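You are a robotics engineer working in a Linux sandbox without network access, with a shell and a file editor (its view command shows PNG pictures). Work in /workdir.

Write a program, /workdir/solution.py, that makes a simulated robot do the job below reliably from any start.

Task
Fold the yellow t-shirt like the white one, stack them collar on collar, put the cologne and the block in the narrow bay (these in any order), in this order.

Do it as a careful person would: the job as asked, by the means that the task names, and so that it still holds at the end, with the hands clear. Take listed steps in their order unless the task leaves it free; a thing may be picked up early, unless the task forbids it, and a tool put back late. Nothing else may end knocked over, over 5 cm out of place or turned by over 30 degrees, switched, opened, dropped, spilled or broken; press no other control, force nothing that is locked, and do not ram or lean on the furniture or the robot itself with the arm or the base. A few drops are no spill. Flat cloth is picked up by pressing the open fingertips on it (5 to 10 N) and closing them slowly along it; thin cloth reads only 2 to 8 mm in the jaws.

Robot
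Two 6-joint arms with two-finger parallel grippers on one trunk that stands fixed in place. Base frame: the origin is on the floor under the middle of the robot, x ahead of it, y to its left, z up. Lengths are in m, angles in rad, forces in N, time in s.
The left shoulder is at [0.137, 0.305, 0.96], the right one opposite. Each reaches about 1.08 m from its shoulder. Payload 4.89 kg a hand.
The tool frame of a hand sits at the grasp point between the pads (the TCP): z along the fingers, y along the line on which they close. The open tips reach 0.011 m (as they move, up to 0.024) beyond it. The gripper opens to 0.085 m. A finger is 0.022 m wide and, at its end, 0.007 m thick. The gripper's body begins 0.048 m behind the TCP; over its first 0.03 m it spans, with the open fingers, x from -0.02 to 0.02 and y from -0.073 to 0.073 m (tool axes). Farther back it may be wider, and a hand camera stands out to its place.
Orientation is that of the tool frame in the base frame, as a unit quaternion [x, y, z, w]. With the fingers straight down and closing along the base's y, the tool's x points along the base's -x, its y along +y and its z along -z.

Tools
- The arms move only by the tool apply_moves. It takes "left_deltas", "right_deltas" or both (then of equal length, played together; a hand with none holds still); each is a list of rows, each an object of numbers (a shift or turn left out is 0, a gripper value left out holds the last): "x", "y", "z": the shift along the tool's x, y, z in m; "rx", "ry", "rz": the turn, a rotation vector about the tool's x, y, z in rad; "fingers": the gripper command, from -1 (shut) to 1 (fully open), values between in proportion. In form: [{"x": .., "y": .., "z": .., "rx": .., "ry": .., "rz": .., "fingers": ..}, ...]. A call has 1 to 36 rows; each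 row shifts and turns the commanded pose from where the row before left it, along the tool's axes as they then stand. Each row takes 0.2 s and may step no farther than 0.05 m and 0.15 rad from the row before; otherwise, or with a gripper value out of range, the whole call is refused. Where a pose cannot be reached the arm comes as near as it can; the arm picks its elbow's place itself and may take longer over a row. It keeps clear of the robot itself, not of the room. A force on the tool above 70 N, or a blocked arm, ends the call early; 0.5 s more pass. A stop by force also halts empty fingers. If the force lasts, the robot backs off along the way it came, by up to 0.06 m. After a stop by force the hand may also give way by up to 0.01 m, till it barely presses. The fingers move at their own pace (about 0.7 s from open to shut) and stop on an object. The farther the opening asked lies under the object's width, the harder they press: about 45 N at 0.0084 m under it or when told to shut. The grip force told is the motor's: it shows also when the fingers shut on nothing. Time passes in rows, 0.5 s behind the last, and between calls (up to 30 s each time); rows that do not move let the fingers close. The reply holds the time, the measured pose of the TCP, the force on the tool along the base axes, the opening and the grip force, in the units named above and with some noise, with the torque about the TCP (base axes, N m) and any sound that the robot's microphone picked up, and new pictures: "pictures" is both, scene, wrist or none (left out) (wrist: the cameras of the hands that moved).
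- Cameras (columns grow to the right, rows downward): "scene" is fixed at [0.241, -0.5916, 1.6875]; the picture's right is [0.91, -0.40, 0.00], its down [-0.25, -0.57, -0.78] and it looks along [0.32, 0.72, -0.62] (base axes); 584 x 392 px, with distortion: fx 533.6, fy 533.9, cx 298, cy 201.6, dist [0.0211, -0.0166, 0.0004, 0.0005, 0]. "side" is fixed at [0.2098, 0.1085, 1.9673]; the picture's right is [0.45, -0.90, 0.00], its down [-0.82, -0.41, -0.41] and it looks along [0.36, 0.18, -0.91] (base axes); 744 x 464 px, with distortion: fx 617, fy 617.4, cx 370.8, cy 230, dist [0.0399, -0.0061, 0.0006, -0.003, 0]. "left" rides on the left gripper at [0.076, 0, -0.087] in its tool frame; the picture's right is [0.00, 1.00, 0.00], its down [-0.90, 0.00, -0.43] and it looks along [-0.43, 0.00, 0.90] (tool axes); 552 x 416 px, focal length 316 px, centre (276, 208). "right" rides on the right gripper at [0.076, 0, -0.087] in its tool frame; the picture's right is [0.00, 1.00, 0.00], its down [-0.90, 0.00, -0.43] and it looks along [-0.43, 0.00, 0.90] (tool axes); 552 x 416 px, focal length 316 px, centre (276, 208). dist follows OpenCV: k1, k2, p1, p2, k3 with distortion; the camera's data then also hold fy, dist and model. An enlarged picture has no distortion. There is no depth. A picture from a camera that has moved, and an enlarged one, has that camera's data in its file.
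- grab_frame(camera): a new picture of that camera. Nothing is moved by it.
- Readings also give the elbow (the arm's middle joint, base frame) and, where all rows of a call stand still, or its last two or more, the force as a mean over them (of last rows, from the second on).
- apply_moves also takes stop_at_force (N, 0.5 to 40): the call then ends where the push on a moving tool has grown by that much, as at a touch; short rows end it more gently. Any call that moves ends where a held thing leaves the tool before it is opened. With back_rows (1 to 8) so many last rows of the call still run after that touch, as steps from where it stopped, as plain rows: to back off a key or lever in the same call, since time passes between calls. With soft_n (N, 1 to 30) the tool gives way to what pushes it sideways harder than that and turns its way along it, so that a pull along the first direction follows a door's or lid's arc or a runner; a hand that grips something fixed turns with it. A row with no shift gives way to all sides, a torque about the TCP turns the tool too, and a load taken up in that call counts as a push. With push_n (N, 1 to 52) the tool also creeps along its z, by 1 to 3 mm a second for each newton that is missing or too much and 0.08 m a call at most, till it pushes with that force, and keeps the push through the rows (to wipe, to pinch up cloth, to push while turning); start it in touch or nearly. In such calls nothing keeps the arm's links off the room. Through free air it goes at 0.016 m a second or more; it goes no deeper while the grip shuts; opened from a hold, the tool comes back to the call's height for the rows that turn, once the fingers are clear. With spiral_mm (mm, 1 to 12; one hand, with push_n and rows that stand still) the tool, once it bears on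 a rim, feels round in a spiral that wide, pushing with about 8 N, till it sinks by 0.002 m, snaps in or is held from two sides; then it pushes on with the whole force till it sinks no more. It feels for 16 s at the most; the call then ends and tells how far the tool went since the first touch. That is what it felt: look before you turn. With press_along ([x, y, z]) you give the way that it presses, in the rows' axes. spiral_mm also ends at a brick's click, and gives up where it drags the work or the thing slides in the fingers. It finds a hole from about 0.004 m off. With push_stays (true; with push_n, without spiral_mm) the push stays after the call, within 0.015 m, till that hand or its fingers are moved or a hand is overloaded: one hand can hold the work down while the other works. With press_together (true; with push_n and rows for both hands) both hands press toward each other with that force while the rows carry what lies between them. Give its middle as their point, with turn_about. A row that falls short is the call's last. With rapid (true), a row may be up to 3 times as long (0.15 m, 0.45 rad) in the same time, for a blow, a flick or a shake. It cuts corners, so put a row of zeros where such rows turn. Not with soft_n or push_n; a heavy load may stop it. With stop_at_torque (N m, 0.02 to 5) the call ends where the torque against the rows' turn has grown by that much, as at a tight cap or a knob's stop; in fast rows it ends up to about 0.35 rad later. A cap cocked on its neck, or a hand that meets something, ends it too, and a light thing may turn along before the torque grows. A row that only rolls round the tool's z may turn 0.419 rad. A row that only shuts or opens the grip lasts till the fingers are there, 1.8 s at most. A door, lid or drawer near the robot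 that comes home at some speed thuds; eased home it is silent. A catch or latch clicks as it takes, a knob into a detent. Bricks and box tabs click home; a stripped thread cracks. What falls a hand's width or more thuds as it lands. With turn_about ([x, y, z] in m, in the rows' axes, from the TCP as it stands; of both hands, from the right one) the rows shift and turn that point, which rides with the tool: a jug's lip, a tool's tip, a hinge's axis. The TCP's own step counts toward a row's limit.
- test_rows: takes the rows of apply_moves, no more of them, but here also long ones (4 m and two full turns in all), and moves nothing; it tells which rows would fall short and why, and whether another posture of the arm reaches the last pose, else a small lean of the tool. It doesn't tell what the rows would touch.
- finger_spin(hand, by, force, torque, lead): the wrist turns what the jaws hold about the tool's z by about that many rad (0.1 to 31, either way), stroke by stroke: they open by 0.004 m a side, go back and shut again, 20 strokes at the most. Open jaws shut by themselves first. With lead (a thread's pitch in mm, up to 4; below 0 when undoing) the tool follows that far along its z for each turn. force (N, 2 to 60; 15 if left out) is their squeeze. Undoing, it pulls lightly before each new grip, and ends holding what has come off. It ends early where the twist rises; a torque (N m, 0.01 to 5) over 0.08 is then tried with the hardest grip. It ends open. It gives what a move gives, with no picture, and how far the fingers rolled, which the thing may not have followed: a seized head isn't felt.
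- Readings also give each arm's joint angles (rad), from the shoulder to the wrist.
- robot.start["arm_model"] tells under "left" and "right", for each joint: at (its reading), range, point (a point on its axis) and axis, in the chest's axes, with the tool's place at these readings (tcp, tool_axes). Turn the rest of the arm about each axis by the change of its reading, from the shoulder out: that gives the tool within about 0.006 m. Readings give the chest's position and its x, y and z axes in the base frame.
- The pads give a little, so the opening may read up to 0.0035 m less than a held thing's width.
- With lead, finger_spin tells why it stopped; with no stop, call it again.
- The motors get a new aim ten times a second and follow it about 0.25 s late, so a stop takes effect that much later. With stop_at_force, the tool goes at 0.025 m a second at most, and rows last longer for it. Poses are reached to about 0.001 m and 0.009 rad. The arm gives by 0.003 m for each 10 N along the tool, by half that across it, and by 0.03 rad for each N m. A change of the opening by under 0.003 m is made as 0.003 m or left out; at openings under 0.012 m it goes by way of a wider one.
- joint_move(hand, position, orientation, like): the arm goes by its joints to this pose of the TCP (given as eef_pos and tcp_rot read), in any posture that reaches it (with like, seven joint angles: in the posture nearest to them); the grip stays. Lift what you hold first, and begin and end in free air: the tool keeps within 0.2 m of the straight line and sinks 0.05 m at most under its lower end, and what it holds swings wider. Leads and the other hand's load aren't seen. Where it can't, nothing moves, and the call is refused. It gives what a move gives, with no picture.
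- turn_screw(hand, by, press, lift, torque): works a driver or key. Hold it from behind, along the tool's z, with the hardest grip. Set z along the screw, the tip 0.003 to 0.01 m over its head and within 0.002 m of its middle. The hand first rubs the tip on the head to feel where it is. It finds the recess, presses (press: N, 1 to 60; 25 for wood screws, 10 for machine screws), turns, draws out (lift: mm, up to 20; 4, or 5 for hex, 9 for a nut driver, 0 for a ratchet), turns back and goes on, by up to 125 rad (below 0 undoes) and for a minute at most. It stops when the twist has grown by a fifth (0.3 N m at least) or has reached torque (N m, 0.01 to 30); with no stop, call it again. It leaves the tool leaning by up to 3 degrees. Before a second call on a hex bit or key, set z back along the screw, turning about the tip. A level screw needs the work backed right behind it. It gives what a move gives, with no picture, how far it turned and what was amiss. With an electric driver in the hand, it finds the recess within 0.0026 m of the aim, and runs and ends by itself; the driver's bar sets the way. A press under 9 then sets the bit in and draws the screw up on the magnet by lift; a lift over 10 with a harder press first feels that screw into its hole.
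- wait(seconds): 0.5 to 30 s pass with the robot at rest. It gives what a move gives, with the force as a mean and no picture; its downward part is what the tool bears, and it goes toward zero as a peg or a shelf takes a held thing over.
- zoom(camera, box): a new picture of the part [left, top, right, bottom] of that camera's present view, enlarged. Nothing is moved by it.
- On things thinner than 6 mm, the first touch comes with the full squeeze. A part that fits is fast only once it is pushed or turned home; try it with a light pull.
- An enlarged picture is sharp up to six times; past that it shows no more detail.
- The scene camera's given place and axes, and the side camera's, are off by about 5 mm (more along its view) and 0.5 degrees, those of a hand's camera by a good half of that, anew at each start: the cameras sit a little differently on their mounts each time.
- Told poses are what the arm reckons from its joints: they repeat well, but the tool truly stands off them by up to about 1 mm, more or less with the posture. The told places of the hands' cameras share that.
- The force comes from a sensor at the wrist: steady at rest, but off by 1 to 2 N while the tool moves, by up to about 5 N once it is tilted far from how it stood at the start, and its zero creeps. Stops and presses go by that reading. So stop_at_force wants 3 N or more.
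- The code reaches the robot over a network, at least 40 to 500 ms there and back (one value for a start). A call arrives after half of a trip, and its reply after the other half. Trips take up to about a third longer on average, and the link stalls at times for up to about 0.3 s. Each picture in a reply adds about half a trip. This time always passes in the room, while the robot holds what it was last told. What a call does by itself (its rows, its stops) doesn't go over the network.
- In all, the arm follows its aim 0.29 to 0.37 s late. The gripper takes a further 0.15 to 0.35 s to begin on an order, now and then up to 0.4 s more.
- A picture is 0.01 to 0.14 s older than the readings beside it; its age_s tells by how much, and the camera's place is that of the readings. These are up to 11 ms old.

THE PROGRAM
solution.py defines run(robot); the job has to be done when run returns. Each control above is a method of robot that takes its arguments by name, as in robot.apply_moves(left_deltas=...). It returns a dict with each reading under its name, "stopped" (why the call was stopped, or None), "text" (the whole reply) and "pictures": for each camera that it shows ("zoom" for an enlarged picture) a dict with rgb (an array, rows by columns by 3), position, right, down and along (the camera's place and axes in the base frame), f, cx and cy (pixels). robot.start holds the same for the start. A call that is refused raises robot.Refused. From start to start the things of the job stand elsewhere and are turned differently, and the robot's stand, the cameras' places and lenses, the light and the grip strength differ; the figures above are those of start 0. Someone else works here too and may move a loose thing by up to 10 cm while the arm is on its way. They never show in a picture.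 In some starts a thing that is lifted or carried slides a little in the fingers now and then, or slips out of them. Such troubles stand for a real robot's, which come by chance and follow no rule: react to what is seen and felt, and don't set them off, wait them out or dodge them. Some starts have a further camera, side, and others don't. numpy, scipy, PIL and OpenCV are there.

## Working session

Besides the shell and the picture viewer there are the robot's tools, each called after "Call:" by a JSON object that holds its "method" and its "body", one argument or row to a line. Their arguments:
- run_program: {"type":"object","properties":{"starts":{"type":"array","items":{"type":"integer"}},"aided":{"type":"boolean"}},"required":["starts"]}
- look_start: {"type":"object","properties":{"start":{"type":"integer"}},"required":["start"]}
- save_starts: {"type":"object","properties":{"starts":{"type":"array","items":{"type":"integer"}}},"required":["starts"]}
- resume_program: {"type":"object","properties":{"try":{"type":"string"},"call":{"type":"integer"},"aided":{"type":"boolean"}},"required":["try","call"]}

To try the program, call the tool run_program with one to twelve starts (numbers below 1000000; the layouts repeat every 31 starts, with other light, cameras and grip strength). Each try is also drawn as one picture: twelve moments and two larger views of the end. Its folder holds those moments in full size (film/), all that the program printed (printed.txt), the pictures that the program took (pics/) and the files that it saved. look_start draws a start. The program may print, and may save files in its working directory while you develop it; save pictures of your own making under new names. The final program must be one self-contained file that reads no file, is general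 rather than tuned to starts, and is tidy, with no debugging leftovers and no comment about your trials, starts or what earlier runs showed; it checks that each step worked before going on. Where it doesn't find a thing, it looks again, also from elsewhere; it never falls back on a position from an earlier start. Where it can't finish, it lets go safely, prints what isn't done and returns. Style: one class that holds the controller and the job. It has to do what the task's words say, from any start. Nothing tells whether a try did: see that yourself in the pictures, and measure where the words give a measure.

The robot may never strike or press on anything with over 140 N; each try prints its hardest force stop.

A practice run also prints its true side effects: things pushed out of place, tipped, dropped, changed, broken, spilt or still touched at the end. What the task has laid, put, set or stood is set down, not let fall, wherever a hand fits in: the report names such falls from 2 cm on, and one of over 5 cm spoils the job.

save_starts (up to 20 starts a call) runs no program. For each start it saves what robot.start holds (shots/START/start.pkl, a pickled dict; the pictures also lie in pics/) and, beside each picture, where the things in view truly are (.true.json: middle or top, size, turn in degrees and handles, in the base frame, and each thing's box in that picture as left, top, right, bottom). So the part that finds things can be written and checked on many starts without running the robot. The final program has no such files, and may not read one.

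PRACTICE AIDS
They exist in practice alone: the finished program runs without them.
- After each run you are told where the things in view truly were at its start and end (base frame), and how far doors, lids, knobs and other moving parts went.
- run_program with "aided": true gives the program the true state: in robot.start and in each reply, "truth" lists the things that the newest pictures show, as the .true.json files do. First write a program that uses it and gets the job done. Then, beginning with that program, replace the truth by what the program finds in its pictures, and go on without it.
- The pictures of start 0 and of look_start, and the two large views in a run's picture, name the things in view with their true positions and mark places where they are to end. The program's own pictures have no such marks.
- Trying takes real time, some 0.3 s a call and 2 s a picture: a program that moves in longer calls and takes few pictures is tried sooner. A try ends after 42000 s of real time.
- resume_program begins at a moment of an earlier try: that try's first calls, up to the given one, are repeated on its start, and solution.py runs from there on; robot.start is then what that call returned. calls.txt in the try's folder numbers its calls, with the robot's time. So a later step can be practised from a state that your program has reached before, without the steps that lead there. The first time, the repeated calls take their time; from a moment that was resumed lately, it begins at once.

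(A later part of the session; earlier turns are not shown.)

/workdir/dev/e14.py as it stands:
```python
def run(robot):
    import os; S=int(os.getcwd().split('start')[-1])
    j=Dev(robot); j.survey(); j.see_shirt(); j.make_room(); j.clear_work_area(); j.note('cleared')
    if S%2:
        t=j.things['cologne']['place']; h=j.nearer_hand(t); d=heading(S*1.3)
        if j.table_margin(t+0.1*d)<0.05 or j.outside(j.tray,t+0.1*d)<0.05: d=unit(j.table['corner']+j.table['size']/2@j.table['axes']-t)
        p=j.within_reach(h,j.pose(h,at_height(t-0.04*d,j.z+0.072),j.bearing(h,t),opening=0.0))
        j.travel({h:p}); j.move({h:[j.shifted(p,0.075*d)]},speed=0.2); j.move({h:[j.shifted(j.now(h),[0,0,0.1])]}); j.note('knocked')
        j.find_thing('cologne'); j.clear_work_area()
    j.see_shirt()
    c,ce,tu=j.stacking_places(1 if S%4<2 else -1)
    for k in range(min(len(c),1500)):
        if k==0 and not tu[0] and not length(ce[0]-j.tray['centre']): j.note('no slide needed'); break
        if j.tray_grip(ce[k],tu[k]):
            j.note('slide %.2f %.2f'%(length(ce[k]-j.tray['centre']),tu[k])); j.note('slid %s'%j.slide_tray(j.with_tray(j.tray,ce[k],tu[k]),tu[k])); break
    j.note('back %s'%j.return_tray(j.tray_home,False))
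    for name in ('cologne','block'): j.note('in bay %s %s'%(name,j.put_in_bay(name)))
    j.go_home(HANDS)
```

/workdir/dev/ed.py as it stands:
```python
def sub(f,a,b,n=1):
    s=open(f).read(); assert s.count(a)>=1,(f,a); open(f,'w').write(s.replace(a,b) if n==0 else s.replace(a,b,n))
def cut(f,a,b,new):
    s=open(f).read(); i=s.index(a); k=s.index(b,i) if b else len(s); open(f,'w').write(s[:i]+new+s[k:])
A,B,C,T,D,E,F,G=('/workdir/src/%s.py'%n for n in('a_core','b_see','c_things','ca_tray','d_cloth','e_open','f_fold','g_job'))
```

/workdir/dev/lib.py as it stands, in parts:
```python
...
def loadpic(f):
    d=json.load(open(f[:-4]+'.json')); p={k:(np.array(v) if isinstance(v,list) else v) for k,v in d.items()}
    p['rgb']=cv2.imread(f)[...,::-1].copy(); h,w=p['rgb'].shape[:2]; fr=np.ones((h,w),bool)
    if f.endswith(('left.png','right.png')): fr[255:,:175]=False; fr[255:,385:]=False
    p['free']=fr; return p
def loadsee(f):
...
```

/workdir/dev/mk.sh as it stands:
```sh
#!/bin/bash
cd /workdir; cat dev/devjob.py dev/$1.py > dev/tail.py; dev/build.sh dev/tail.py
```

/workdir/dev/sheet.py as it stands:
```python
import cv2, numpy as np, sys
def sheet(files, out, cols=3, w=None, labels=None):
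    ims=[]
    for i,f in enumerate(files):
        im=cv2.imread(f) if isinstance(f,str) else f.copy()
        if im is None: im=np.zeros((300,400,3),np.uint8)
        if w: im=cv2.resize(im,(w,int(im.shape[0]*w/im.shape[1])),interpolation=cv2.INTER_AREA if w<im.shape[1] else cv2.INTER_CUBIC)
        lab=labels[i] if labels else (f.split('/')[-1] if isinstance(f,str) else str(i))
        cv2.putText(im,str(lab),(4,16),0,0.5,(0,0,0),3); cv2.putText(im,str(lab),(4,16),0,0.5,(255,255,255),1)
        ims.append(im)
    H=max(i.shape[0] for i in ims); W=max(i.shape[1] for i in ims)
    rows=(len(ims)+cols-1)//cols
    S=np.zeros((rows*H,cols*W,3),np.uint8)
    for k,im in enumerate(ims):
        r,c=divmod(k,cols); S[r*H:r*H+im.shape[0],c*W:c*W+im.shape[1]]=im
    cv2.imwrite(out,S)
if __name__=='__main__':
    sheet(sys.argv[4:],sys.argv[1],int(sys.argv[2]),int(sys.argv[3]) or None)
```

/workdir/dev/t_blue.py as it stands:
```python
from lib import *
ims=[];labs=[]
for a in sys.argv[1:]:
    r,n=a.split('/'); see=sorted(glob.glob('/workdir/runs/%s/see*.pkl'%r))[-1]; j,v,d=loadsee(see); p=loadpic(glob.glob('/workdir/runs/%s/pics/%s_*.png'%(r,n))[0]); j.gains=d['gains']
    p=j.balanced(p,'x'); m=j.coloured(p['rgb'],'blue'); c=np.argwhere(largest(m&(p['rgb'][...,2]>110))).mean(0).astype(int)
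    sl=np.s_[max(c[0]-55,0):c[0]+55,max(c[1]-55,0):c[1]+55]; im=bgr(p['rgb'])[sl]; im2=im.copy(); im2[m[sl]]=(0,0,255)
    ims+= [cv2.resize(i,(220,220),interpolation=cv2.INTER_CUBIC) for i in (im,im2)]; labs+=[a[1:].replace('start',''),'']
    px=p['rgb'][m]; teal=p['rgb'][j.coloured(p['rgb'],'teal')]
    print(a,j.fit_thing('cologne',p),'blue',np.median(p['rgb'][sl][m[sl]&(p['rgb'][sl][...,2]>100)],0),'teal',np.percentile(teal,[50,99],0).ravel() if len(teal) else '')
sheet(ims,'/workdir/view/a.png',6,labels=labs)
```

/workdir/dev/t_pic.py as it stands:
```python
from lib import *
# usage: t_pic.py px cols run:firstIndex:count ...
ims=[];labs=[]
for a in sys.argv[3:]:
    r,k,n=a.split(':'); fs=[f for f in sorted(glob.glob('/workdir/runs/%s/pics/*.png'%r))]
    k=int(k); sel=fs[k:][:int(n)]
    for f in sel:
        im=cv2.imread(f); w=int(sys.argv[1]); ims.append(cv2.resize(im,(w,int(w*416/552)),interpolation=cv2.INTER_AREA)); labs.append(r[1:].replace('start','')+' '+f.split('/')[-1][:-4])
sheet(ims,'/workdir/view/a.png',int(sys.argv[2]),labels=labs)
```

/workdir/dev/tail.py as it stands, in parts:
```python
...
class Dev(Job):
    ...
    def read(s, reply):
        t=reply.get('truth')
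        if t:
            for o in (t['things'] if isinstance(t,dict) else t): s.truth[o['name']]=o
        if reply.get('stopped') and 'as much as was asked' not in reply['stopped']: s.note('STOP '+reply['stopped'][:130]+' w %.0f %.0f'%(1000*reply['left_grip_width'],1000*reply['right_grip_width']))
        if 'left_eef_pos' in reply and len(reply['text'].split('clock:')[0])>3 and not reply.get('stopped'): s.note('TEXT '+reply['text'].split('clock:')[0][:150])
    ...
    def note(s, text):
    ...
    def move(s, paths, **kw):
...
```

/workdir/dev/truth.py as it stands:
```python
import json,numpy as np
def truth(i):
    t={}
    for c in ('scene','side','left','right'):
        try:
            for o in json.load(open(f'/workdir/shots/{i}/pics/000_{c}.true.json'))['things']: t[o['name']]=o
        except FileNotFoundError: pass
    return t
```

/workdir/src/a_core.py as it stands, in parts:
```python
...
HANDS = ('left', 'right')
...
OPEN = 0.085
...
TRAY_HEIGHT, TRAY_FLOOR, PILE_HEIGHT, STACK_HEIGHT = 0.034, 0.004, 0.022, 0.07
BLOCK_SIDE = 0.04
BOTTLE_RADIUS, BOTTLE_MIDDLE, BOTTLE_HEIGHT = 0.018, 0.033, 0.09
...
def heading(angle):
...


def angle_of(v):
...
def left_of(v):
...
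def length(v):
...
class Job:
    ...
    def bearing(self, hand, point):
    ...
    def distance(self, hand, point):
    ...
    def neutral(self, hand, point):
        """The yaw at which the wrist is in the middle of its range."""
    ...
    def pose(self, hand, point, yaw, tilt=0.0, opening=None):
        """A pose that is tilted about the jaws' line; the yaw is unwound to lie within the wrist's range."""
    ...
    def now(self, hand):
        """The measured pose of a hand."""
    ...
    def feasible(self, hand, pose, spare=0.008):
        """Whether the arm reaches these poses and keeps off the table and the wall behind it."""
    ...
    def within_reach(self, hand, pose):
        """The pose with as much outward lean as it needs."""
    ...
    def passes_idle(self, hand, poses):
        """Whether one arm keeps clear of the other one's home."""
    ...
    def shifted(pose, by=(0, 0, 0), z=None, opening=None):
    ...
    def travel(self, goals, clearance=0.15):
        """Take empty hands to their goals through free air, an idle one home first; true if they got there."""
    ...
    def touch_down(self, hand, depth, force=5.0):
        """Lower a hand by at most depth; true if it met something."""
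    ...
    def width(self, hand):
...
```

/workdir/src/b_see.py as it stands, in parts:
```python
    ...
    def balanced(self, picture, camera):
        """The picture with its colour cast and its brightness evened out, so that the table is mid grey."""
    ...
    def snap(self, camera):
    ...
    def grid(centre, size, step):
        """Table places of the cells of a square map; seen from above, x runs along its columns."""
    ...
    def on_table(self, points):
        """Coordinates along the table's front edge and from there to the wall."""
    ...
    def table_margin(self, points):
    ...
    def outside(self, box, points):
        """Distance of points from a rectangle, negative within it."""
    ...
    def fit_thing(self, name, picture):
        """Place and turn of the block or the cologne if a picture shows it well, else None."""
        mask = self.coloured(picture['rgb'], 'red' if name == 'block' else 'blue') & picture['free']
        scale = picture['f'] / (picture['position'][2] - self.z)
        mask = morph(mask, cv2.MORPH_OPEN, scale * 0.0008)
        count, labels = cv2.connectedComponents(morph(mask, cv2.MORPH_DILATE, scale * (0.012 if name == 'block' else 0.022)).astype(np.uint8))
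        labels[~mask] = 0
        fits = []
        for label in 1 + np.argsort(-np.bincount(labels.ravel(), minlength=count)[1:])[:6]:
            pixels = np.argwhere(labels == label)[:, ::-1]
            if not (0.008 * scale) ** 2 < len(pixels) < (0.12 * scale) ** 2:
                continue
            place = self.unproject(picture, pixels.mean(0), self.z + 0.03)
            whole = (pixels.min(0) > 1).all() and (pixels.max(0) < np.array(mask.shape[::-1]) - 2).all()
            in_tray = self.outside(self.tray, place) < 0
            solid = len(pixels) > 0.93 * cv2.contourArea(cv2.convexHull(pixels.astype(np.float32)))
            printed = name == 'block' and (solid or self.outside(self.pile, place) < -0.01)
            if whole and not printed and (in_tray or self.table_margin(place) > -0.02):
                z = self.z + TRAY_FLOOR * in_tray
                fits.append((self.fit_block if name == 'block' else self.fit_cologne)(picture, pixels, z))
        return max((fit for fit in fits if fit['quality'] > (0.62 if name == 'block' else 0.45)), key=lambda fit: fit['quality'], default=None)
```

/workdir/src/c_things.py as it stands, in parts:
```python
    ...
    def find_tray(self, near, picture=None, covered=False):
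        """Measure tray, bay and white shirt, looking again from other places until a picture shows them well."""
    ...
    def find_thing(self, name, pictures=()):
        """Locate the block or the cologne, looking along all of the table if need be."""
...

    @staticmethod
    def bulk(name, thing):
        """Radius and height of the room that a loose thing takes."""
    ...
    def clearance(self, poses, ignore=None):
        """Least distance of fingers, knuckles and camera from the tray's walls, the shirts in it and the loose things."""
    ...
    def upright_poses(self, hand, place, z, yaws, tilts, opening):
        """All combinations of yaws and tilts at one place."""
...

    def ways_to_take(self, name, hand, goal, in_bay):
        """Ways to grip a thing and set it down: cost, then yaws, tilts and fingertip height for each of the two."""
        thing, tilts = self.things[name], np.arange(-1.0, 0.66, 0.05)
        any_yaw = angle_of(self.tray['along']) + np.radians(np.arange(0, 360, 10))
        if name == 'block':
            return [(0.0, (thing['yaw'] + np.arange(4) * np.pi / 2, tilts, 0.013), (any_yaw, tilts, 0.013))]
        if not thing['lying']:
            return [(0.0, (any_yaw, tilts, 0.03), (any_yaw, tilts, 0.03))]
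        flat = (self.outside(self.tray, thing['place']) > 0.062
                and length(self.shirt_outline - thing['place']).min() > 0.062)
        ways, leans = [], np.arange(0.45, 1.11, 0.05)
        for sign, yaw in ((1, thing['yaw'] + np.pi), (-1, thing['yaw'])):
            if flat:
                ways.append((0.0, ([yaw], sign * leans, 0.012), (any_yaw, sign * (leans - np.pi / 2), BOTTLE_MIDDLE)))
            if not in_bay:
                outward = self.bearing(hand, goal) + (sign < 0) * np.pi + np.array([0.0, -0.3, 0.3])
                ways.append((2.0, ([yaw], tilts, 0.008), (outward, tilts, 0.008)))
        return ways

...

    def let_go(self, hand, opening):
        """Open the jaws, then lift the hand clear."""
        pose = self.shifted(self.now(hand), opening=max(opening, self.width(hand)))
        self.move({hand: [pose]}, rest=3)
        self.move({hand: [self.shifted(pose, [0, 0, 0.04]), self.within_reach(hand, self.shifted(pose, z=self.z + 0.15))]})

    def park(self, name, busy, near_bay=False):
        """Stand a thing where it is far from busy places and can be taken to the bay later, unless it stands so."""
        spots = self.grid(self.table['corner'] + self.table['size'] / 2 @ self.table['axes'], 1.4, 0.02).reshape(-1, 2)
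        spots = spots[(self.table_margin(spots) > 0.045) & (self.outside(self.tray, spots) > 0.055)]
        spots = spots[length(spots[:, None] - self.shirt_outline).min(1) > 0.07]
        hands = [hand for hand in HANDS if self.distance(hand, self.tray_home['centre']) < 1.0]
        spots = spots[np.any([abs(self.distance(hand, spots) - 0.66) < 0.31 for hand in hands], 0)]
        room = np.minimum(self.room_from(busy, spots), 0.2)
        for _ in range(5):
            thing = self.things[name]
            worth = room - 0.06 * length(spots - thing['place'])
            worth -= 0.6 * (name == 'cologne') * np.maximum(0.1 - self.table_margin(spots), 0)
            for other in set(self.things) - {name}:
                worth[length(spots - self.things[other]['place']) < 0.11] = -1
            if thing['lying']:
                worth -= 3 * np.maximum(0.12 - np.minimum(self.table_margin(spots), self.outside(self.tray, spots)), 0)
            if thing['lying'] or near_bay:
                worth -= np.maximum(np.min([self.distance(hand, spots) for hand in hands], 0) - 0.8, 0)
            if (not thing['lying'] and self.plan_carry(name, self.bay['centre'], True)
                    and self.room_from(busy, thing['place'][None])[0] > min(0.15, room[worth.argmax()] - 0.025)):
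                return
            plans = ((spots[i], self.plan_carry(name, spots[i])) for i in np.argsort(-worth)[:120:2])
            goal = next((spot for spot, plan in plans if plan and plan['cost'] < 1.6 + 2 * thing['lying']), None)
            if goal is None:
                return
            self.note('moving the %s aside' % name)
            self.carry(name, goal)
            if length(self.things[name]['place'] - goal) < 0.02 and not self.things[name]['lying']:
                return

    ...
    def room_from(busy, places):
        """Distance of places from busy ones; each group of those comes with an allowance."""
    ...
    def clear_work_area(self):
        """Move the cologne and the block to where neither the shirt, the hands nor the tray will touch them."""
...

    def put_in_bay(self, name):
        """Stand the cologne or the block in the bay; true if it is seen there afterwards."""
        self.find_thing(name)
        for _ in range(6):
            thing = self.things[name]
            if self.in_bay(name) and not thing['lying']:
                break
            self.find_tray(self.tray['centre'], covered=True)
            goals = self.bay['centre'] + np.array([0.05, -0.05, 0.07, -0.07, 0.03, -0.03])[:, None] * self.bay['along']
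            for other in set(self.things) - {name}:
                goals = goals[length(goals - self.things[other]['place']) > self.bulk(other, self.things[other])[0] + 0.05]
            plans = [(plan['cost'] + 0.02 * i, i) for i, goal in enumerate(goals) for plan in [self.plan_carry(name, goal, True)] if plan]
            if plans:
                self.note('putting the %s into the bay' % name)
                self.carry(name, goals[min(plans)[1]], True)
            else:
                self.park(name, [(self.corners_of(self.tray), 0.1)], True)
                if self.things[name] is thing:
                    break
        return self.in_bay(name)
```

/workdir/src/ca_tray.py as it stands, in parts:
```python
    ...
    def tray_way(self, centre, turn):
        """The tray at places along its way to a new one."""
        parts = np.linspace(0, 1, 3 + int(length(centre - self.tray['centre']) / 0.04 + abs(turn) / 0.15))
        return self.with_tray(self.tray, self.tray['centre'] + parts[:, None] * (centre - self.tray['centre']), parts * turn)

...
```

```bash
cd /workdir; for s in 1 9 11 15 6 19 2 7; do echo "== $s"; cat runs/019_start$s/log.txt | grep -v "table is\|see0" | cut -c1-170; done
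```

```text
== 1
   22|  20   cologne at [0.762 0.131]  q0.79 err [-0.  0.] tilt 0
   22|  20   block at [0.849 0.307]  q0.85 err [-0.003  0.002] tilt 0
   25|  50 moving the cologne aside
   66|  88   cologne at [0.764 0.788]  q0.75 err [-0.002  0.001] tilt 0
   66|  88 moving the block aside
   97| 117   block at [0.677 0.867]  q0.87 err [-0.004 -0.   ] tilt 0
   97| 117 cleared
  102| 121 knocked
  107| 125   cologne at [0.764 0.74 ] LYING 4.74 q0.86 err [-0.003  0.011] tilt 90
  107| 130 moving the cologne aside
  122| 149 STOP stopped in row 21 (left hand): the arm was blocked (hand on something outside); the commanded pose is now the measured one w 35 85
  140| 159   cologne at [0.723 0.733] LYING -2.60 q0.87 err [0.008 0.006] tilt 90
  140| 159 moving the cologne aside
  155| 173   off by 0.019 left at [ 0.738  0.764  0.788 -0.748 -0.821  0.763  0.024]
  164| 181   cologne at [0.746 0.751]  q0.78 err [-0.001 -0.   ] tilt 0
  167| 185 back True
  170| 188   cologne at [0.746 0.751]  q0.76 err [-0.001 -0.   ] tilt 0
  173| 192 putting the cologne into the bay
  204| 224   cologne at [0.359 0.531]  q0.81 err [-0.002 -0.   ] tilt 0
  204| 224 in bay cologne True
  207| 227   block at [0.677 0.867]  q0.88 err [-0.004 -0.   ] tilt 0
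  210| 229 putting the block into the bay
  236| 254   block at [0.289 0.6  ]  q0.86 err [-0.002 -0.001] tilt 0
  236| 254 in bay block True
== 9
   24|  23   cologne at [ 1.015 -0.535]  q0.72 err [ 0.005 -0.   ] tilt 0
   24|  23   block at [ 0.903 -0.519]  q0.89 err [ 0.002 -0.   ] tilt 0
   27|  55 moving the cologne aside
   64|  84   cologne at [ 0.984 -0.694]  q0.79 err [ 0.005 -0.   ] tilt 0
   64|  84 moving the block aside
   99| 117   block at [0.736 0.221]  q0.90 err [-0.003 -0.002] tilt 0
   99| 117 cleared
  109| 124 knocked
  114| 128   cologne at [ 1.016 -0.729] LYING 5.45 q0.91 err [-0.005  0.009] tilt 90
  114| 137 moving the cologne aside
== 11
   34|  29   cologne at [ 0.948 -0.434]  q0.76 err [-0.005  0.001] tilt 0
   34|  29   block at [ 1.067 -0.543]  q0.85 err [-0.002  0.   ] tilt 0
   57|  80 sliding the tray
   85| 115 moving the cologne aside
  138| 160   cologne at [0.791 0.344]  q0.81 err [ 0.001 -0.002] tilt 0
  138| 160 cleared
  146| 166 knocked
  151| 170   cologne at [0.81  0.301] LYING 5.15 q0.93 err [-0.006  0.01 ] tilt 90
  151| 178 moving the cologne aside
  186| 211   cologne at [0.782 0.324]  q0.79 err [ 0.    -0.001] tilt 0
  194| 220 slide 0.06 -1.05
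  204| 228 sliding the tray
  233| 254 slid True
  235| 256 sliding the tray
  269| 287 back True
  273| 290   cologne at [0.782 0.323]  q0.73 err [-0.    -0.002] tilt 0
  276| 295 putting the cologne into the bay
  315| 332   cologne at [ 0.537 -0.053]  q0.85 err [-0.004 -0.001] tilt 0
  315| 332 in bay cologne True
  320| 336   block at [ 1.066 -0.541]  q0.86 err [-0.003  0.002] tilt 0
  328| 342 putting the block into the bay
  368| 379   block at [ 0.619 -0.107]  q0.86 err [-0.005  0.   ] tilt 0
  368| 379 in bay block True
== 15
   29|  24   cologne at [ 0.712 -0.4  ]  q0.67 err [-0.002  0.001] tilt 0
   29|  24   block at [ 0.946 -0.44 ]  q0.81 err [-0.004  0.002] tilt 0
   32|  74 moving the block aside
   84| 115   block at [0.677 0.325]  q0.91 err [-0.     0.001] tilt 0
   84| 116 moving the cologne aside
  124| 151   cologne at [0.798 0.324]  q0.80 err [0.001 0.001] tilt 0
  124| 151 cleared
  129| 155 knocked
  133| 159   cologne at [0.804 0.288] LYING 4.89 q0.74 err [-0.002  0.013] tilt 69
  133| 166 moving the cologne aside
  167| 195   cologne at [0.794 0.304] LYING 0.14 q0.78 err [0.011 0.003] tilt 90
  167| 195 moving the cologne aside
  196| 225   cologne at [0.794 0.303] LYING 5.83 q0.87 err [-0.012  0.006] tilt 90
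  196| 225 moving the cologne aside
  226| 251   cologne at [0.793 0.304] LYING 0.13 q0.77 err [0.012 0.003] tilt 90
  226| 251 moving the cologne aside
  255| 278   cologne at [0.794 0.303] LYING 5.83 q0.86 err [-0.012  0.006] tilt 90
  255| 278 moving the cologne aside
  285| 305   cologne at [0.794 0.304] LYING 0.14 q0.77 err [0.011 0.003] tilt 90
  291| 311 slide 0.16 -0.26
  299| 317 sliding the tray
  316| 333 slid True
  318| 336 moving the cologne aside
  349| 363   cologne at [0.8   0.281] LYING 5.80 q0.87 err [-0.012  0.007] tilt 90
  349| 363 moving the cologne aside
  379| 391   cologne at [0.799 0.288]  q0.81 err [0.001 0.   ] tilt 0
  382| 393 back False
  384| 395   cologne at [0.799 0.288]  q0.78 err [0.001 0.   ] tilt 0
  387| 399 putting the cologne into the bay
  413| 421   cologne at [0.676 0.125]  q0.83 err [-0.     0.001] tilt 0
  413| 421 in bay cologne True
  416| 423   block at [0.676 0.326]  q0.91 err [-0.001  0.002] tilt 0
  418| 426 putting the block into the bay
  444| 449   block at [0.663 0.027]  q0.90 err [0.001 0.001] tilt 0
  444| 449 in bay block True
== 6
   42|  36   cologne at [ 0.859 -0.524]  q0.76 err [ 0.004 -0.004] tilt 0
   42|  36   block at [ 0.898 -0.612]  q0.89 err [ 0.    -0.004] tilt 0
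   45|  60 moving the block aside
   81|  87   block at [ 0.887 -0.727]  q0.94 err [ 0.    -0.004] tilt 0
   81|  88 moving the cologne aside
  105| 110   cologne at [ 0.767 -0.727]  q0.79 err [ 0.002 -0.004] tilt 0
  105| 110 cleared
  108| 114 slide 0.04 0.00
  116| 119 sliding the tray
  133| 133 slid True
  135| 135 sliding the tray
  152| 149 back True
  159| 154   cologne at [ 0.768 -0.727]  q0.79 err [ 0.003 -0.004] tilt 0
  166| 162 putting the cologne into the bay
  211| 208   cologne at [0.651 0.185]  q0.85 err [0.001 0.004] tilt 0
  211| 208 in bay cologne True
  218| 213   block at [ 0.887 -0.728]  q0.94 err [ 0.    -0.005] tilt 0
  225| 219 putting the block into the bay
  268| 258   block at [0.651 0.085]  q0.84 err [-0.     0.005] tilt 0
  268| 258 in bay block True
== 19
   29|  23   cologne at [ 0.966 -0.611]  q0.83 err [ 0.004 -0.003] tilt 0
   29|  23   block at [ 0.86  -0.608]  q0.84 err [ 0.005 -0.002] tilt 0
   32|  68 moving the cologne aside
   68|  96   cologne at [ 0.977 -0.723]  q0.86 err [ 0.004 -0.003] tilt 0
   68|  96 moving the block aside
   90| 116   block at [ 0.859 -0.763]  q0.90 err [ 0.005 -0.002] tilt 0
   90| 116 cleared
   95| 120 knocked
   99| 124   cologne at [ 1.018 -0.741] LYING 5.88 q0.94 err [-0.008  0.002] tilt 90
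   99| 130 moving the cologne aside
  133| 159   cologne at [ 0.745 -0.787] LYING 2.95 q0.86 err [ 0.015 -0.005] tilt 90
  133| 159 moving the cologne aside
  157| 183   cologne at [ 0.74  -0.791]  q0.85 err [ 0.004 -0.003] tilt 0
  160| 187 slide 0.09 0.00
  167| 193 sliding the tray
  188| 212 slid True
  190| 214 sliding the tray
  210| 233 back True
  217| 239   cologne at [ 0.741 -0.792]  q0.78 err [ 0.005 -0.004] tilt 0
  224| 247 putting the cologne into the bay
  249| 274 STOP stopped in row 13 (right hand): the held thing left the tool; the commanded pose is now the measured one w 85 24
  258| 279   cologne at [ 0.761 -0.133]  q0.81 err [0.006 0.   ] tilt 0
  265| 287 putting the cologne into the bay
  290| 312   cologne at [0.794 0.118]  q0.84 err [0.002 0.001] tilt 0
  290| 312 in bay cologne True
  297| 317   block at [ 0.859 -0.763]  q0.90 err [ 0.005 -0.002] tilt 0
  304| 323 putting the block into the bay
  341| 372   block at [0.78  0.019]  q0.92 err [0.003 0.   ] tilt 0
  341| 372 in bay block True
== 2
   32|  27   cologne at [ 0.901 -0.537]  q0.77 err [-0.002 -0.002] tilt 0
   32|  28   block at [ 1.008 -0.373]  q0.84 err [-0.006 -0.004] tilt 0
   36|  74 moving the cologne aside
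   77| 106   cologne at [ 0.999 -0.653]  q0.78 err [-0.002 -0.002] tilt 0
   77| 106 moving the block aside
  114| 139   block at [0.702 0.329]  q0.87 err [-0.002 -0.002] tilt 0
  114| 139 cleared
  120| 145 slide 0.00 -1.57
  128| 150 sliding the tray
  160| 177 slid True
  162| 180 sliding the tray
  194| 209 back True
  201| 217   cologne at [ 1.    -0.653]  q0.76 err [-0.001 -0.002] tilt 0
  208| 225 putting the cologne into the bay
  250| 263   cologne at [ 0.526 -0.08 ]  q0.85 err [-0.002 -0.004] tilt 0
  250| 263 in bay cologne True
  256| 268   block at [0.702 0.329]  q0.88 err [-0.002 -0.002] tilt 0
  260| 272 putting the block into the bay
  294| 301   block at [ 0.618 -0.122]  q0.84 err [-0.002 -0.004] tilt 0
  294| 301 in bay block True
== 7
   22|  19   cologne at [0.959 0.127]  q0.79 err [ 0.001 -0.005] tilt 0
   22|  19   block at [0.849 0.249]  q0.93 err [-0.    -0.003] tilt 0
   25|  45 moving the cologne aside
   66|  80   cologne at [0.791 0.795]  q0.85 err [ 0.002 -0.003] tilt 0
   66|  80 moving the block aside
  102| 112   block at [0.754 0.897]  q0.91 err [ 0.002 -0.003] tilt 0
  102| 112 cleared
  110| 118 knocked
  115| 122   cologne at [0.746 0.812] LYING 2.79 q0.87 err [ 0.012 -0.007] tilt 90
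  115| 126 moving the cologne aside
  149| 156   cologne at [0.79  0.773]  q0.89 err [ 0.001 -0.003] tilt 0
  153| 161 slide 0.16 -2.88
  158| 164 sliding the tray
  184| 198 slid True
  186| 200 sliding the tray
  211| 235 back True
  214| 238   cologne at [0.79  0.773]  q0.83 err [ 0.001 -0.003] tilt 0
  218| 243 putting the cologne into the bay
  251| 274   cologne at [0.402 0.557]  q0.85 err [ 0.001 -0.002] tilt 0
  251| 274 in bay cologne True
  255| 277   block at [0.754 0.898]  q0.93 err [ 0.002 -0.002] tilt 0
  258| 281 putting the block into the bay
  288| 306   block at [0.337 0.63 ]  q0.85 err [ 0.002 -0.002] tilt 0
  288| 306 in bay block True
```

```bash
cd /workdir/dev; sed -n 36,56p ../runs/019_start9/calls.txt; ls ../runs/019_start9/pics | grep png | tr '\n' ' '; python3 t_pic.py 440 3 019_start9:-13:6 019_start15:14:3
```

```text
36 99.1 s apply_moves
37 99.2 s grab_frame
38 101.9 s apply_moves
39 105.9 s apply_moves
40 107.3 s apply_moves
41 108.7 s apply_moves
42 111.2 s apply_moves
43 111.4 s grab_frame
44 113.5 s apply_moves
45 113.7 s grab_frame
46 127.8 s apply_moves
47 128.0 s grab_frame
48 129.8 s apply_moves
49 133.6 s apply_moves
50 135.6 s apply_moves
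51 143.4 s apply_moves
52 144.7 s apply_moves
53 146.9 s apply_moves
54 148.3 s apply_moves
55 150.4 s apply_moves
56 150.5 s grab_frame
000_left.png 000_right.png 000_scene.png 000_side.png 004_right.png 006_right.png 007_scene.png 012_right.png 015_right.png 016_zoom.png 019_right.png 031_right.png 034_right.png 049_left.png 057_right.png 059_right.png 062_right.png 073_right.png 076_right.png 078_right.png 080_right.png 083_right.png 085_right.png 087_right.png 090_right.png 093_left.png 
```

View /workdir/view/a.png

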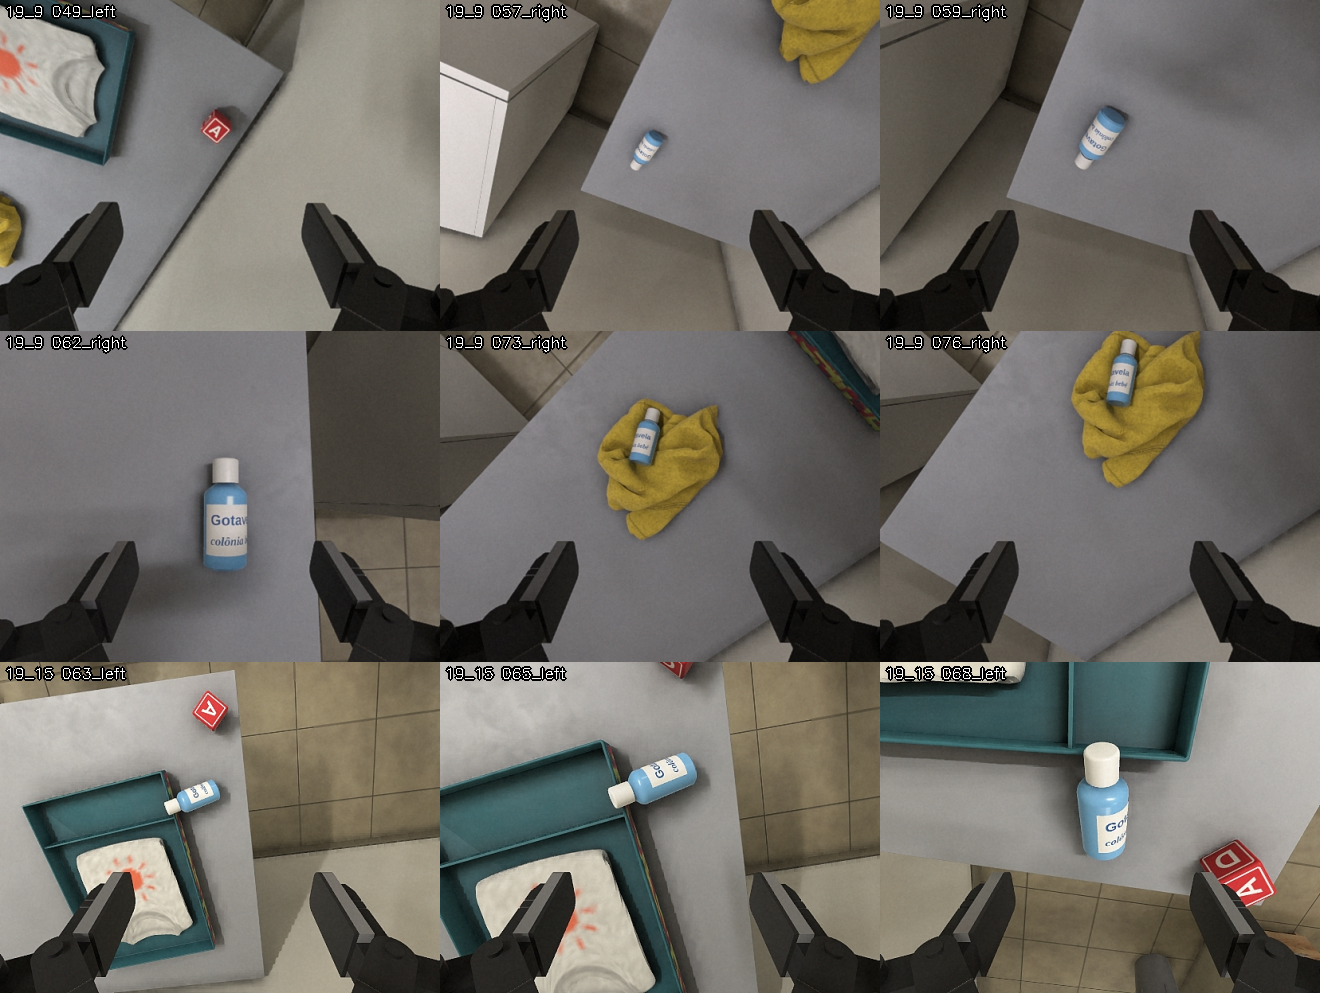

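```bash
cd /workdir/dev; cat > /tmp/p6.py <<'E'
import sys; sys.path.insert(0,'/workdir/dev')
from ed import *
cut(C,"    def ways_to_take(self","    def let_go(self",'''    def from_shirt(self, places):
        """Distance of places from the yellow shirt, negative within it."""
        sides = spatial.ConvexHull(self.shirt_outline).equations
        return (places @ sides[:, :2].T + sides[:, 2]).max(-1)

    def ways_to_take(self, name, hand, goal, purpose):
        """Ways to grip a thing and to set it down: yaws, tilts and fingertip height for each of the two."""
        thing, tilts = self.things[name], np.arange(-1.0, 0.66, 0.05)
        any_yaw = angle_of(self.tray['along']) + np.radians(np.arange(0, 360, 10))
        if name == 'block':
            return [((thing['yaw'] + np.arange(4) * np.pi / 2, tilts, 0.013), (any_yaw, tilts, 0.013))]
        if not thing['lying']:
            return [((any_yaw, tilts, 0.03), (any_yaw, tilts, 0.03))]
        leans, spread = np.arange(0.5, 1.06, 0.05), np.linspace(-0.6, 0.6, 7)
        ends = ((1, thing['yaw'] + np.pi), (-1, thing['yaw']))
        if purpose == 'upright':
            return [(([yaw], sign * leans, 0.012), (yaw + spread, sign * (leans - np.pi / 2), BOTTLE_MIDDLE)) for sign, yaw in ends]
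        return [(([yaw], tilts, 0.008), (self.bearing(hand, goal) + turn + spread / 2, tilts, 0.008))
                for _, yaw in ends for turn in (0.0, np.pi) if purpose == 'aside']

    def plan_carry(self, name, goal, purpose='aside', hands=HANDS):
        """The cheapest grip and set-down for taking a thing 'aside', into the 'bay' or 'upright'; None if there is none."""
        size, in_bay = BLOCK_SIDE if name == 'block' else 2 * BOTTLE_RADIUS, purpose == 'bay'

        def costs(hand, poses):
            room = self.clearance(poses, name)
            good = self.feasible(hand, poses) & self.feasible(hand, poses + 0.06 * np.eye(7)[2]) & (room > 0.002)
            good[good] = self.passes_idle(hand, poses[good])
            cost = 0.08 * abs(poses[..., 3] - self.neutral(hand, poses)) + 0.5 * length(poses[..., 4:6])
            return np.where(good, cost + 25 * np.maximum(0.025 - room, 0), np.inf)

        plans = []
        for hand in hands:
            for (yaws, tilts, z), (end_yaws, end_tilts, end_z) in self.ways_to_take(name, hand, goal, purpose):
                grips = self.upright_poses(hand, self.things[name]['place'], self.z + z, yaws, tilts, size + 0.024)
                downs = self.upright_poses(hand, goal, self.z + end_z + in_bay * TRAY_FLOOR, end_yaws, end_tilts, size + 0.012)
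                tips = grips[..., None, :2] + left_of(heading(grips[..., None, 3])) * (size / 2 + 0.018) * [[1], [-1]]
                pick = costs(hand, grips) + 25 * np.clip(0.025 - self.from_shirt(tips).min(-1), 0, 0.03)
                askew = in_bay * abs(heading(downs[..., 3]) @ self.bay['along'])
                put = costs(hand, downs) + np.where(askew < 0.55, askew, np.inf)
                total = pick[:, None] + put + 0.05 * abs(grips[:, None, :, 3] - downs[..., 3])
                for i, k, tilt in zip(*np.unravel_index(np.argsort(total, axis=None)[:120:4], total.shape)):
                    grip, down = grips[i, tilt], downs[k, tilt]
                    if np.isfinite(total[i, k, tilt]) and self.feasible(hand, self.carried(grip, down, 12) + 0.02 * np.eye(7)[2], -1).all():
                        plans.append(dict(cost=total[i, k, tilt], hand=hand, size=size, grip=grip, down=down))
                        break
        return min(plans, key=lambda plan: plan['cost'], default=None)

    @staticmethod
    def carried(grip, down, count):
        """Poses between a grip and a set-down; the tilt stays one about the jaws' line."""
        poses = np.linspace(grip, down, count)
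        poses[:, 4:6] = np.linspace(*(pose[4:6] @ heading(pose[3]) for pose in (grip, down)), count)[:, None] * heading(poses[:, 3])
        return poses

    def approach(self, name, goal, purpose):
        """Bring a hand over a thing and see that the thing is still there; the plan for carrying it, or None."""
        for _ in range(3):
            plan, before = self.plan_carry(name, goal, purpose), self.things[name]
            if plan is None:
                break
            hand = plan['hand']
            above = self.within_reach(hand, self.shifted(plan['grip'], z=self.z + self.bulk(name, before)[1] + 0.045, opening=OPEN))
            if not self.travel({hand: above}):
                break
            thing = self.fit_thing(name, self.snap(hand))
            if thing and thing['lying'] == before['lying'] and length(thing['place'] - before['place']) < 0.02:
                self.things[name] = before if thing['lying'] else thing
                return self.plan_carry(name, goal, purpose, [hand]) or plan
            self.find_thing(name)
            if self.things[name]['lying'] != before['lying']:
                break
            if length(self.things[name]['place'] - before['place']) < 0.01 and self.travel({hand: above}):
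                return self.plan_carry(name, goal, purpose, [hand])
        return None

    def carry(self, name, goal, purpose='aside'):
        """Pick up the block or the cologne, set it down at the goal and see where it has come to be."""
        plan = self.approach(name, goal, purpose)
        if plan is None:
            return
        hand, grip, size = plan['hand'], plan['grip'], plan['size']
        shut = size - 0.012

        def held():
            return size - 0.006 < self.width(hand) < size + 0.005

        self.move({hand: [self.within_reach(hand, self.shifted(grip, z=self.now(hand)[2] - 0.015))]})
        if not self.move({hand: [self.shifted(grip, [0, 0, 0.05]), grip]}, stop_at_force=9):
            self.move({hand: [self.shifted(grip, opening=shut)]}, rest=4)
            way = [self.shifted(pose, opening=shut) for pose in self.carry_route(name, plan, purpose)]
            if held() and not self.move({hand: way}, speed=0.11) and held():
                self.move({hand: [self.shifted(plan['down'], [0, 0, -0.016], opening=shut)]}, speed=0.05, stop_at_force=4)
            elif held():
                self.touch_down(hand, 0.12, 4.0)
            self.things[name]['place'] = self.now(hand)[:2]
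        self.let_go(hand, size + 0.012)
        self.find_thing(name)

    def rise_over(self, name, places):
        """How high a carried thing has to be at places: just off the bare table, higher over what lies on it."""
        extra = 0.03 * self.things[name]['lying']
        rise = np.where(self.outside(self.tray, places) < 0.06 + extra, TRAY_HEIGHT + 0.014, 0.013)
        rise[np.minimum(self.from_shirt(places), self.outside(self.pile, places)) < 0.027 + extra] = 0.1
        for other, thing in self.things.items():
            if other != name:
                radius, top = self.bulk(other, thing)
                rise = np.where(length(places - thing['place']) < radius + 0.05 + extra, np.maximum(rise, top + 0.02), rise)
        return rise

    def carry_route(self, name, plan, purpose):
        """Poses for a carried thing along a short way that keeps low and off the table's edges."""
        hand, grip, down = plan['hand'], plan['grip'], plan['down']
        bends = self.grid((grip[:2] + down[:2]) / 2, 0.901, 0.06).reshape(-1, 1, 2)
        parts = np.linspace(0, 1, 14)[:, None]
        ways = np.concatenate([grip[:2] + parts * (bends - grip[:2]), bends + parts[1:] * (down[:2] - bends)], 1)
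        steps, reach, deep = length(np.diff(ways, axis=1)), self.distance(hand, ways), self.on_table(ways)[..., 1]
        risk = 1 + 40 * self.rise_over(name, ways) + 60 * np.maximum(0.11 - self.table_margin(ways), 0)
        risk += 300 * np.maximum(np.maximum(reach - max(*reach[0, [0, -1]], 0.9), min(*reach[0, [0, -1]], 0.4) - reach), 0)
        risk += 300 * np.maximum(deep - max(*deep[0, [0, -1]], self.table['size'][1] - 0.15), 0)
        best = (steps * risk[:, 1:]).sum(1).argmin()
        run = np.append(0, np.cumsum(steps[best]))
        poses = self.carried(grip, down, int(run[-1] / 0.02) + 6)
        poses[:, :2] = np.column_stack([np.interp(np.linspace(0, run[-1], len(poses)), run, ways[best, :, k]) for k in (0, 1)])
        rise = ndimage.maximum_filter1d(self.rise_over(name, poses[:, :2]), 3) + 0.01 * (purpose == 'upright')
        poses[:, 2] = max(grip[2], down[2] - 0.002) + rise
        return [*poses, self.shifted(down, [0, 0, 0.015])]

''')
cut(C,"    def park(self","    @staticmethod\n    def room_from",'''    def free_spots(self, name):
        """Bare places of the table where a thing may be put, their room, and their distance from a hand that reaches the bay."""
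        spots = self.grid(self.table['corner'] + self.table['size'] / 2 @ self.table['axes'], 1.4, 0.02).reshape(-1, 2)
        room = np.min([self.table_margin(spots) + 0.01, self.from_shirt(spots) - 0.015]
                      + [self.outside(tray, spots) for tray in (self.tray, self.tray_home, self.tray_aside)]
                      + [length(spots - thing['place']) - 0.055 for other, thing in self.things.items() if other != name], 0)
        reach = np.min([self.distance(hand, spots) for hand in HANDS if self.distance(hand, self.tray_home['centre']) < 1.0], 0)
        good = (room > 0.055 + 0.015 * self.things[name]['lying']) & (abs(reach - 0.66) < 0.31)
        return spots[good], room[good], reach[good]

    def carry_to_best(self, name, spots, worth):
        """Take a thing to the worthiest spot that can easily be reached; false if there is none."""
        plans = ((spots[i], self.plan_carry(name, spots[i])) for i in np.argsort(-worth)[:120:2])
        goal = next((spot for spot, plan in plans if plan and plan['cost'] < 2.0), None)
        if goal is not None:
            self.note('moving the %s aside' % name)
            self.carry(name, goal)
        return goal is not None

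    def park(self, name, busy):
        """Put a thing far from busy places, unless it is there already."""
        for attempt in range(4):
            thing, (spots, _, _) = self.things[name], self.free_spots(name)
            if not len(spots):
                return
            room = np.minimum(self.room_from(busy, spots), 0.2)
            worth = room - 0.06 * length(spots - thing['place']) - 0.6 * (name == 'cologne') * np.maximum(0.1 - self.table_margin(spots), 0)
            enough = self.room_from(busy, thing['place'][None])[0] > min(0.15, room[worth.argmax()] - 0.025 - 0.02 * attempt)
            if enough and length(spots - thing['place']).min() < 0.03 or not self.carry_to_best(name, spots, worth):
                return

''')
cut(C,"    def put_in_bay(self",None,'''    def put_in_bay(self, name):
        """Stand the cologne or the block in the bay, by way of an easier place if need be; true if it is seen there."""
        self.find_thing(name)
        for _ in range(9):
            thing = self.things[name]
            if self.in_bay(name) and not thing['lying']:
                break
            self.find_tray(self.tray['centre'], covered=True)
            goals = self.bay['centre'] + np.array([0.05, -0.05, 0.07, -0.07, 0.03, -0.03])[:, None] * self.bay['along']
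            for other in set(self.things) - {name}:
                goals = goals[length(goals - self.things[other]['place']) > self.bulk(other, self.things[other])[0] + 0.05]
            plans = [(plan['cost'] + 0.02 * i, i) for i, goal in enumerate(goals) for plan in [self.plan_carry(name, goal, 'bay')] if plan]
            spots, room, reach = self.free_spots(name)
            roomy = np.minimum(room, self.table['size'][1] - 0.11 - self.on_table(spots)[:, 1])
            if plans:
                self.note('putting the %s into the bay' % name)
                self.carry(name, goals[min(plans)[1]], 'bay')
            elif (thing['lying'] and length(spots[roomy > 0.09] - thing['place']).min(initial=1) < 0.02
                  and self.plan_carry(name, thing['place'], 'upright')):
                self.note('standing the %s up' % name)
                self.carry(name, thing['place'], 'upright')
            elif not self.carry_to_best(name, spots, np.minimum(roomy, 0.2) - 0.5 * abs(reach - 0.66)):
                break
        return self.in_bay(name)
''')
sub(T,"abs(turn) / 0.15))","abs(turn) / 0.08))")
s=open('e14.py').read().replace("j.find_thing('cologne'); j.clear_work_area()","j.find_thing('cologne')"); open('e14.py','w').write(s)
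E
python3 /tmp/p6.py; python3 t_blue.py 019_start9/073 019_start9/076 2>&1 | tail -3; ./mk.sh e14
```

```text
019_start9/073 None blue [104.727 149.333 180.364] teal [ 23.273  42.667  44.218  86.109 122.074 141.964]
019_start9/076 None blue [105.544 149.714 181.239] teal [ 85.333 118.857 140.46  106.712 141.783 167.714]
```

```bash
cd /workdir/dev; python3 - <<'E'
from lib import *
j,v,d=loadsee('/workdir/runs/019_start9/see01.pkl'); p=j.balanced(loadpic('/workdir/runs/019_start9/pics/073_right.png'),'x')
f=j.fit_cologne
def g(p,px,z):
    r=f(p,px,z); print(len(px),r,[f(p,px,z+dz) for dz in (0.01,0.03)]); return r
j.fit_cologne=g; j.fit_thing('cologne',p)
E
```

```text
218 {'quality': np.float64(0.4207650273224044), 'place': array([ 0.83 , -0.412]), 'yaw': 0.0, 'lying': False} [{'quality': np.float64(0.42930591259640105), 'place': array([ 0.828, -0.411]), 'yaw': 0.0, 'lying': False}, {'quality': np.float64(0.40705882352941175), 'place': array([ 0.826, -0.409]), 'yaw': 0.0, 'lying': False}]
188 {'quality': np.float64(0.34192037470725994), 'place': array([ 0.78 , -0.399]), 'yaw': 0.0, 'lying': False} [{'quality': np.float64(0.34513274336283184), 'place': array([ 0.78 , -0.398]), 'yaw': 0.0, 'lying': False}, {'quality': np.float64(0.33403805496828753), 'place': array([ 0.78 , -0.398]), 'yaw': 0.0, 'lying': False}]
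```

View /workdir/view/a.png

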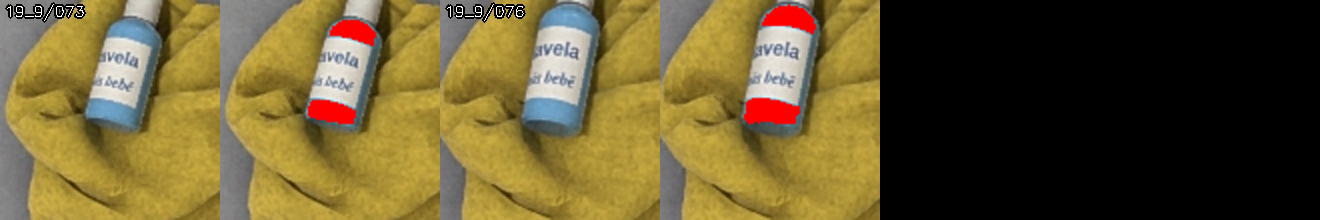

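```bash
cd /workdir/dev; sed -i "s/(0.012 if name == 'block' else 0.022)/(0.012 if name == 'block' else 0.03)/" ../src/b_see.py; python3 t_blue.py 019_start9/073 019_start9/076 2>&1 | tail -3; ./mk.sh e14
```

```text
019_start9/073 {'quality': np.float64(0.6921487603305785), 'place': array([ 0.793, -0.405]), 'yaw': np.float64(6.125863403974636), 'lying': True} blue [104.727 149.333 180.364] teal [ 23.273  42.667  44.218  86.109 122.074 141.964]
019_start9/076 {'quality': np.float64(0.6902356902356902), 'place': array([ 0.794, -0.402]), 'yaw': np.float64(6.017579177387558), 'lying': True} blue [105.544 149.714 181.239] teal [ 85.333 118.857 140.46  106.712 141.783 167.714]
```

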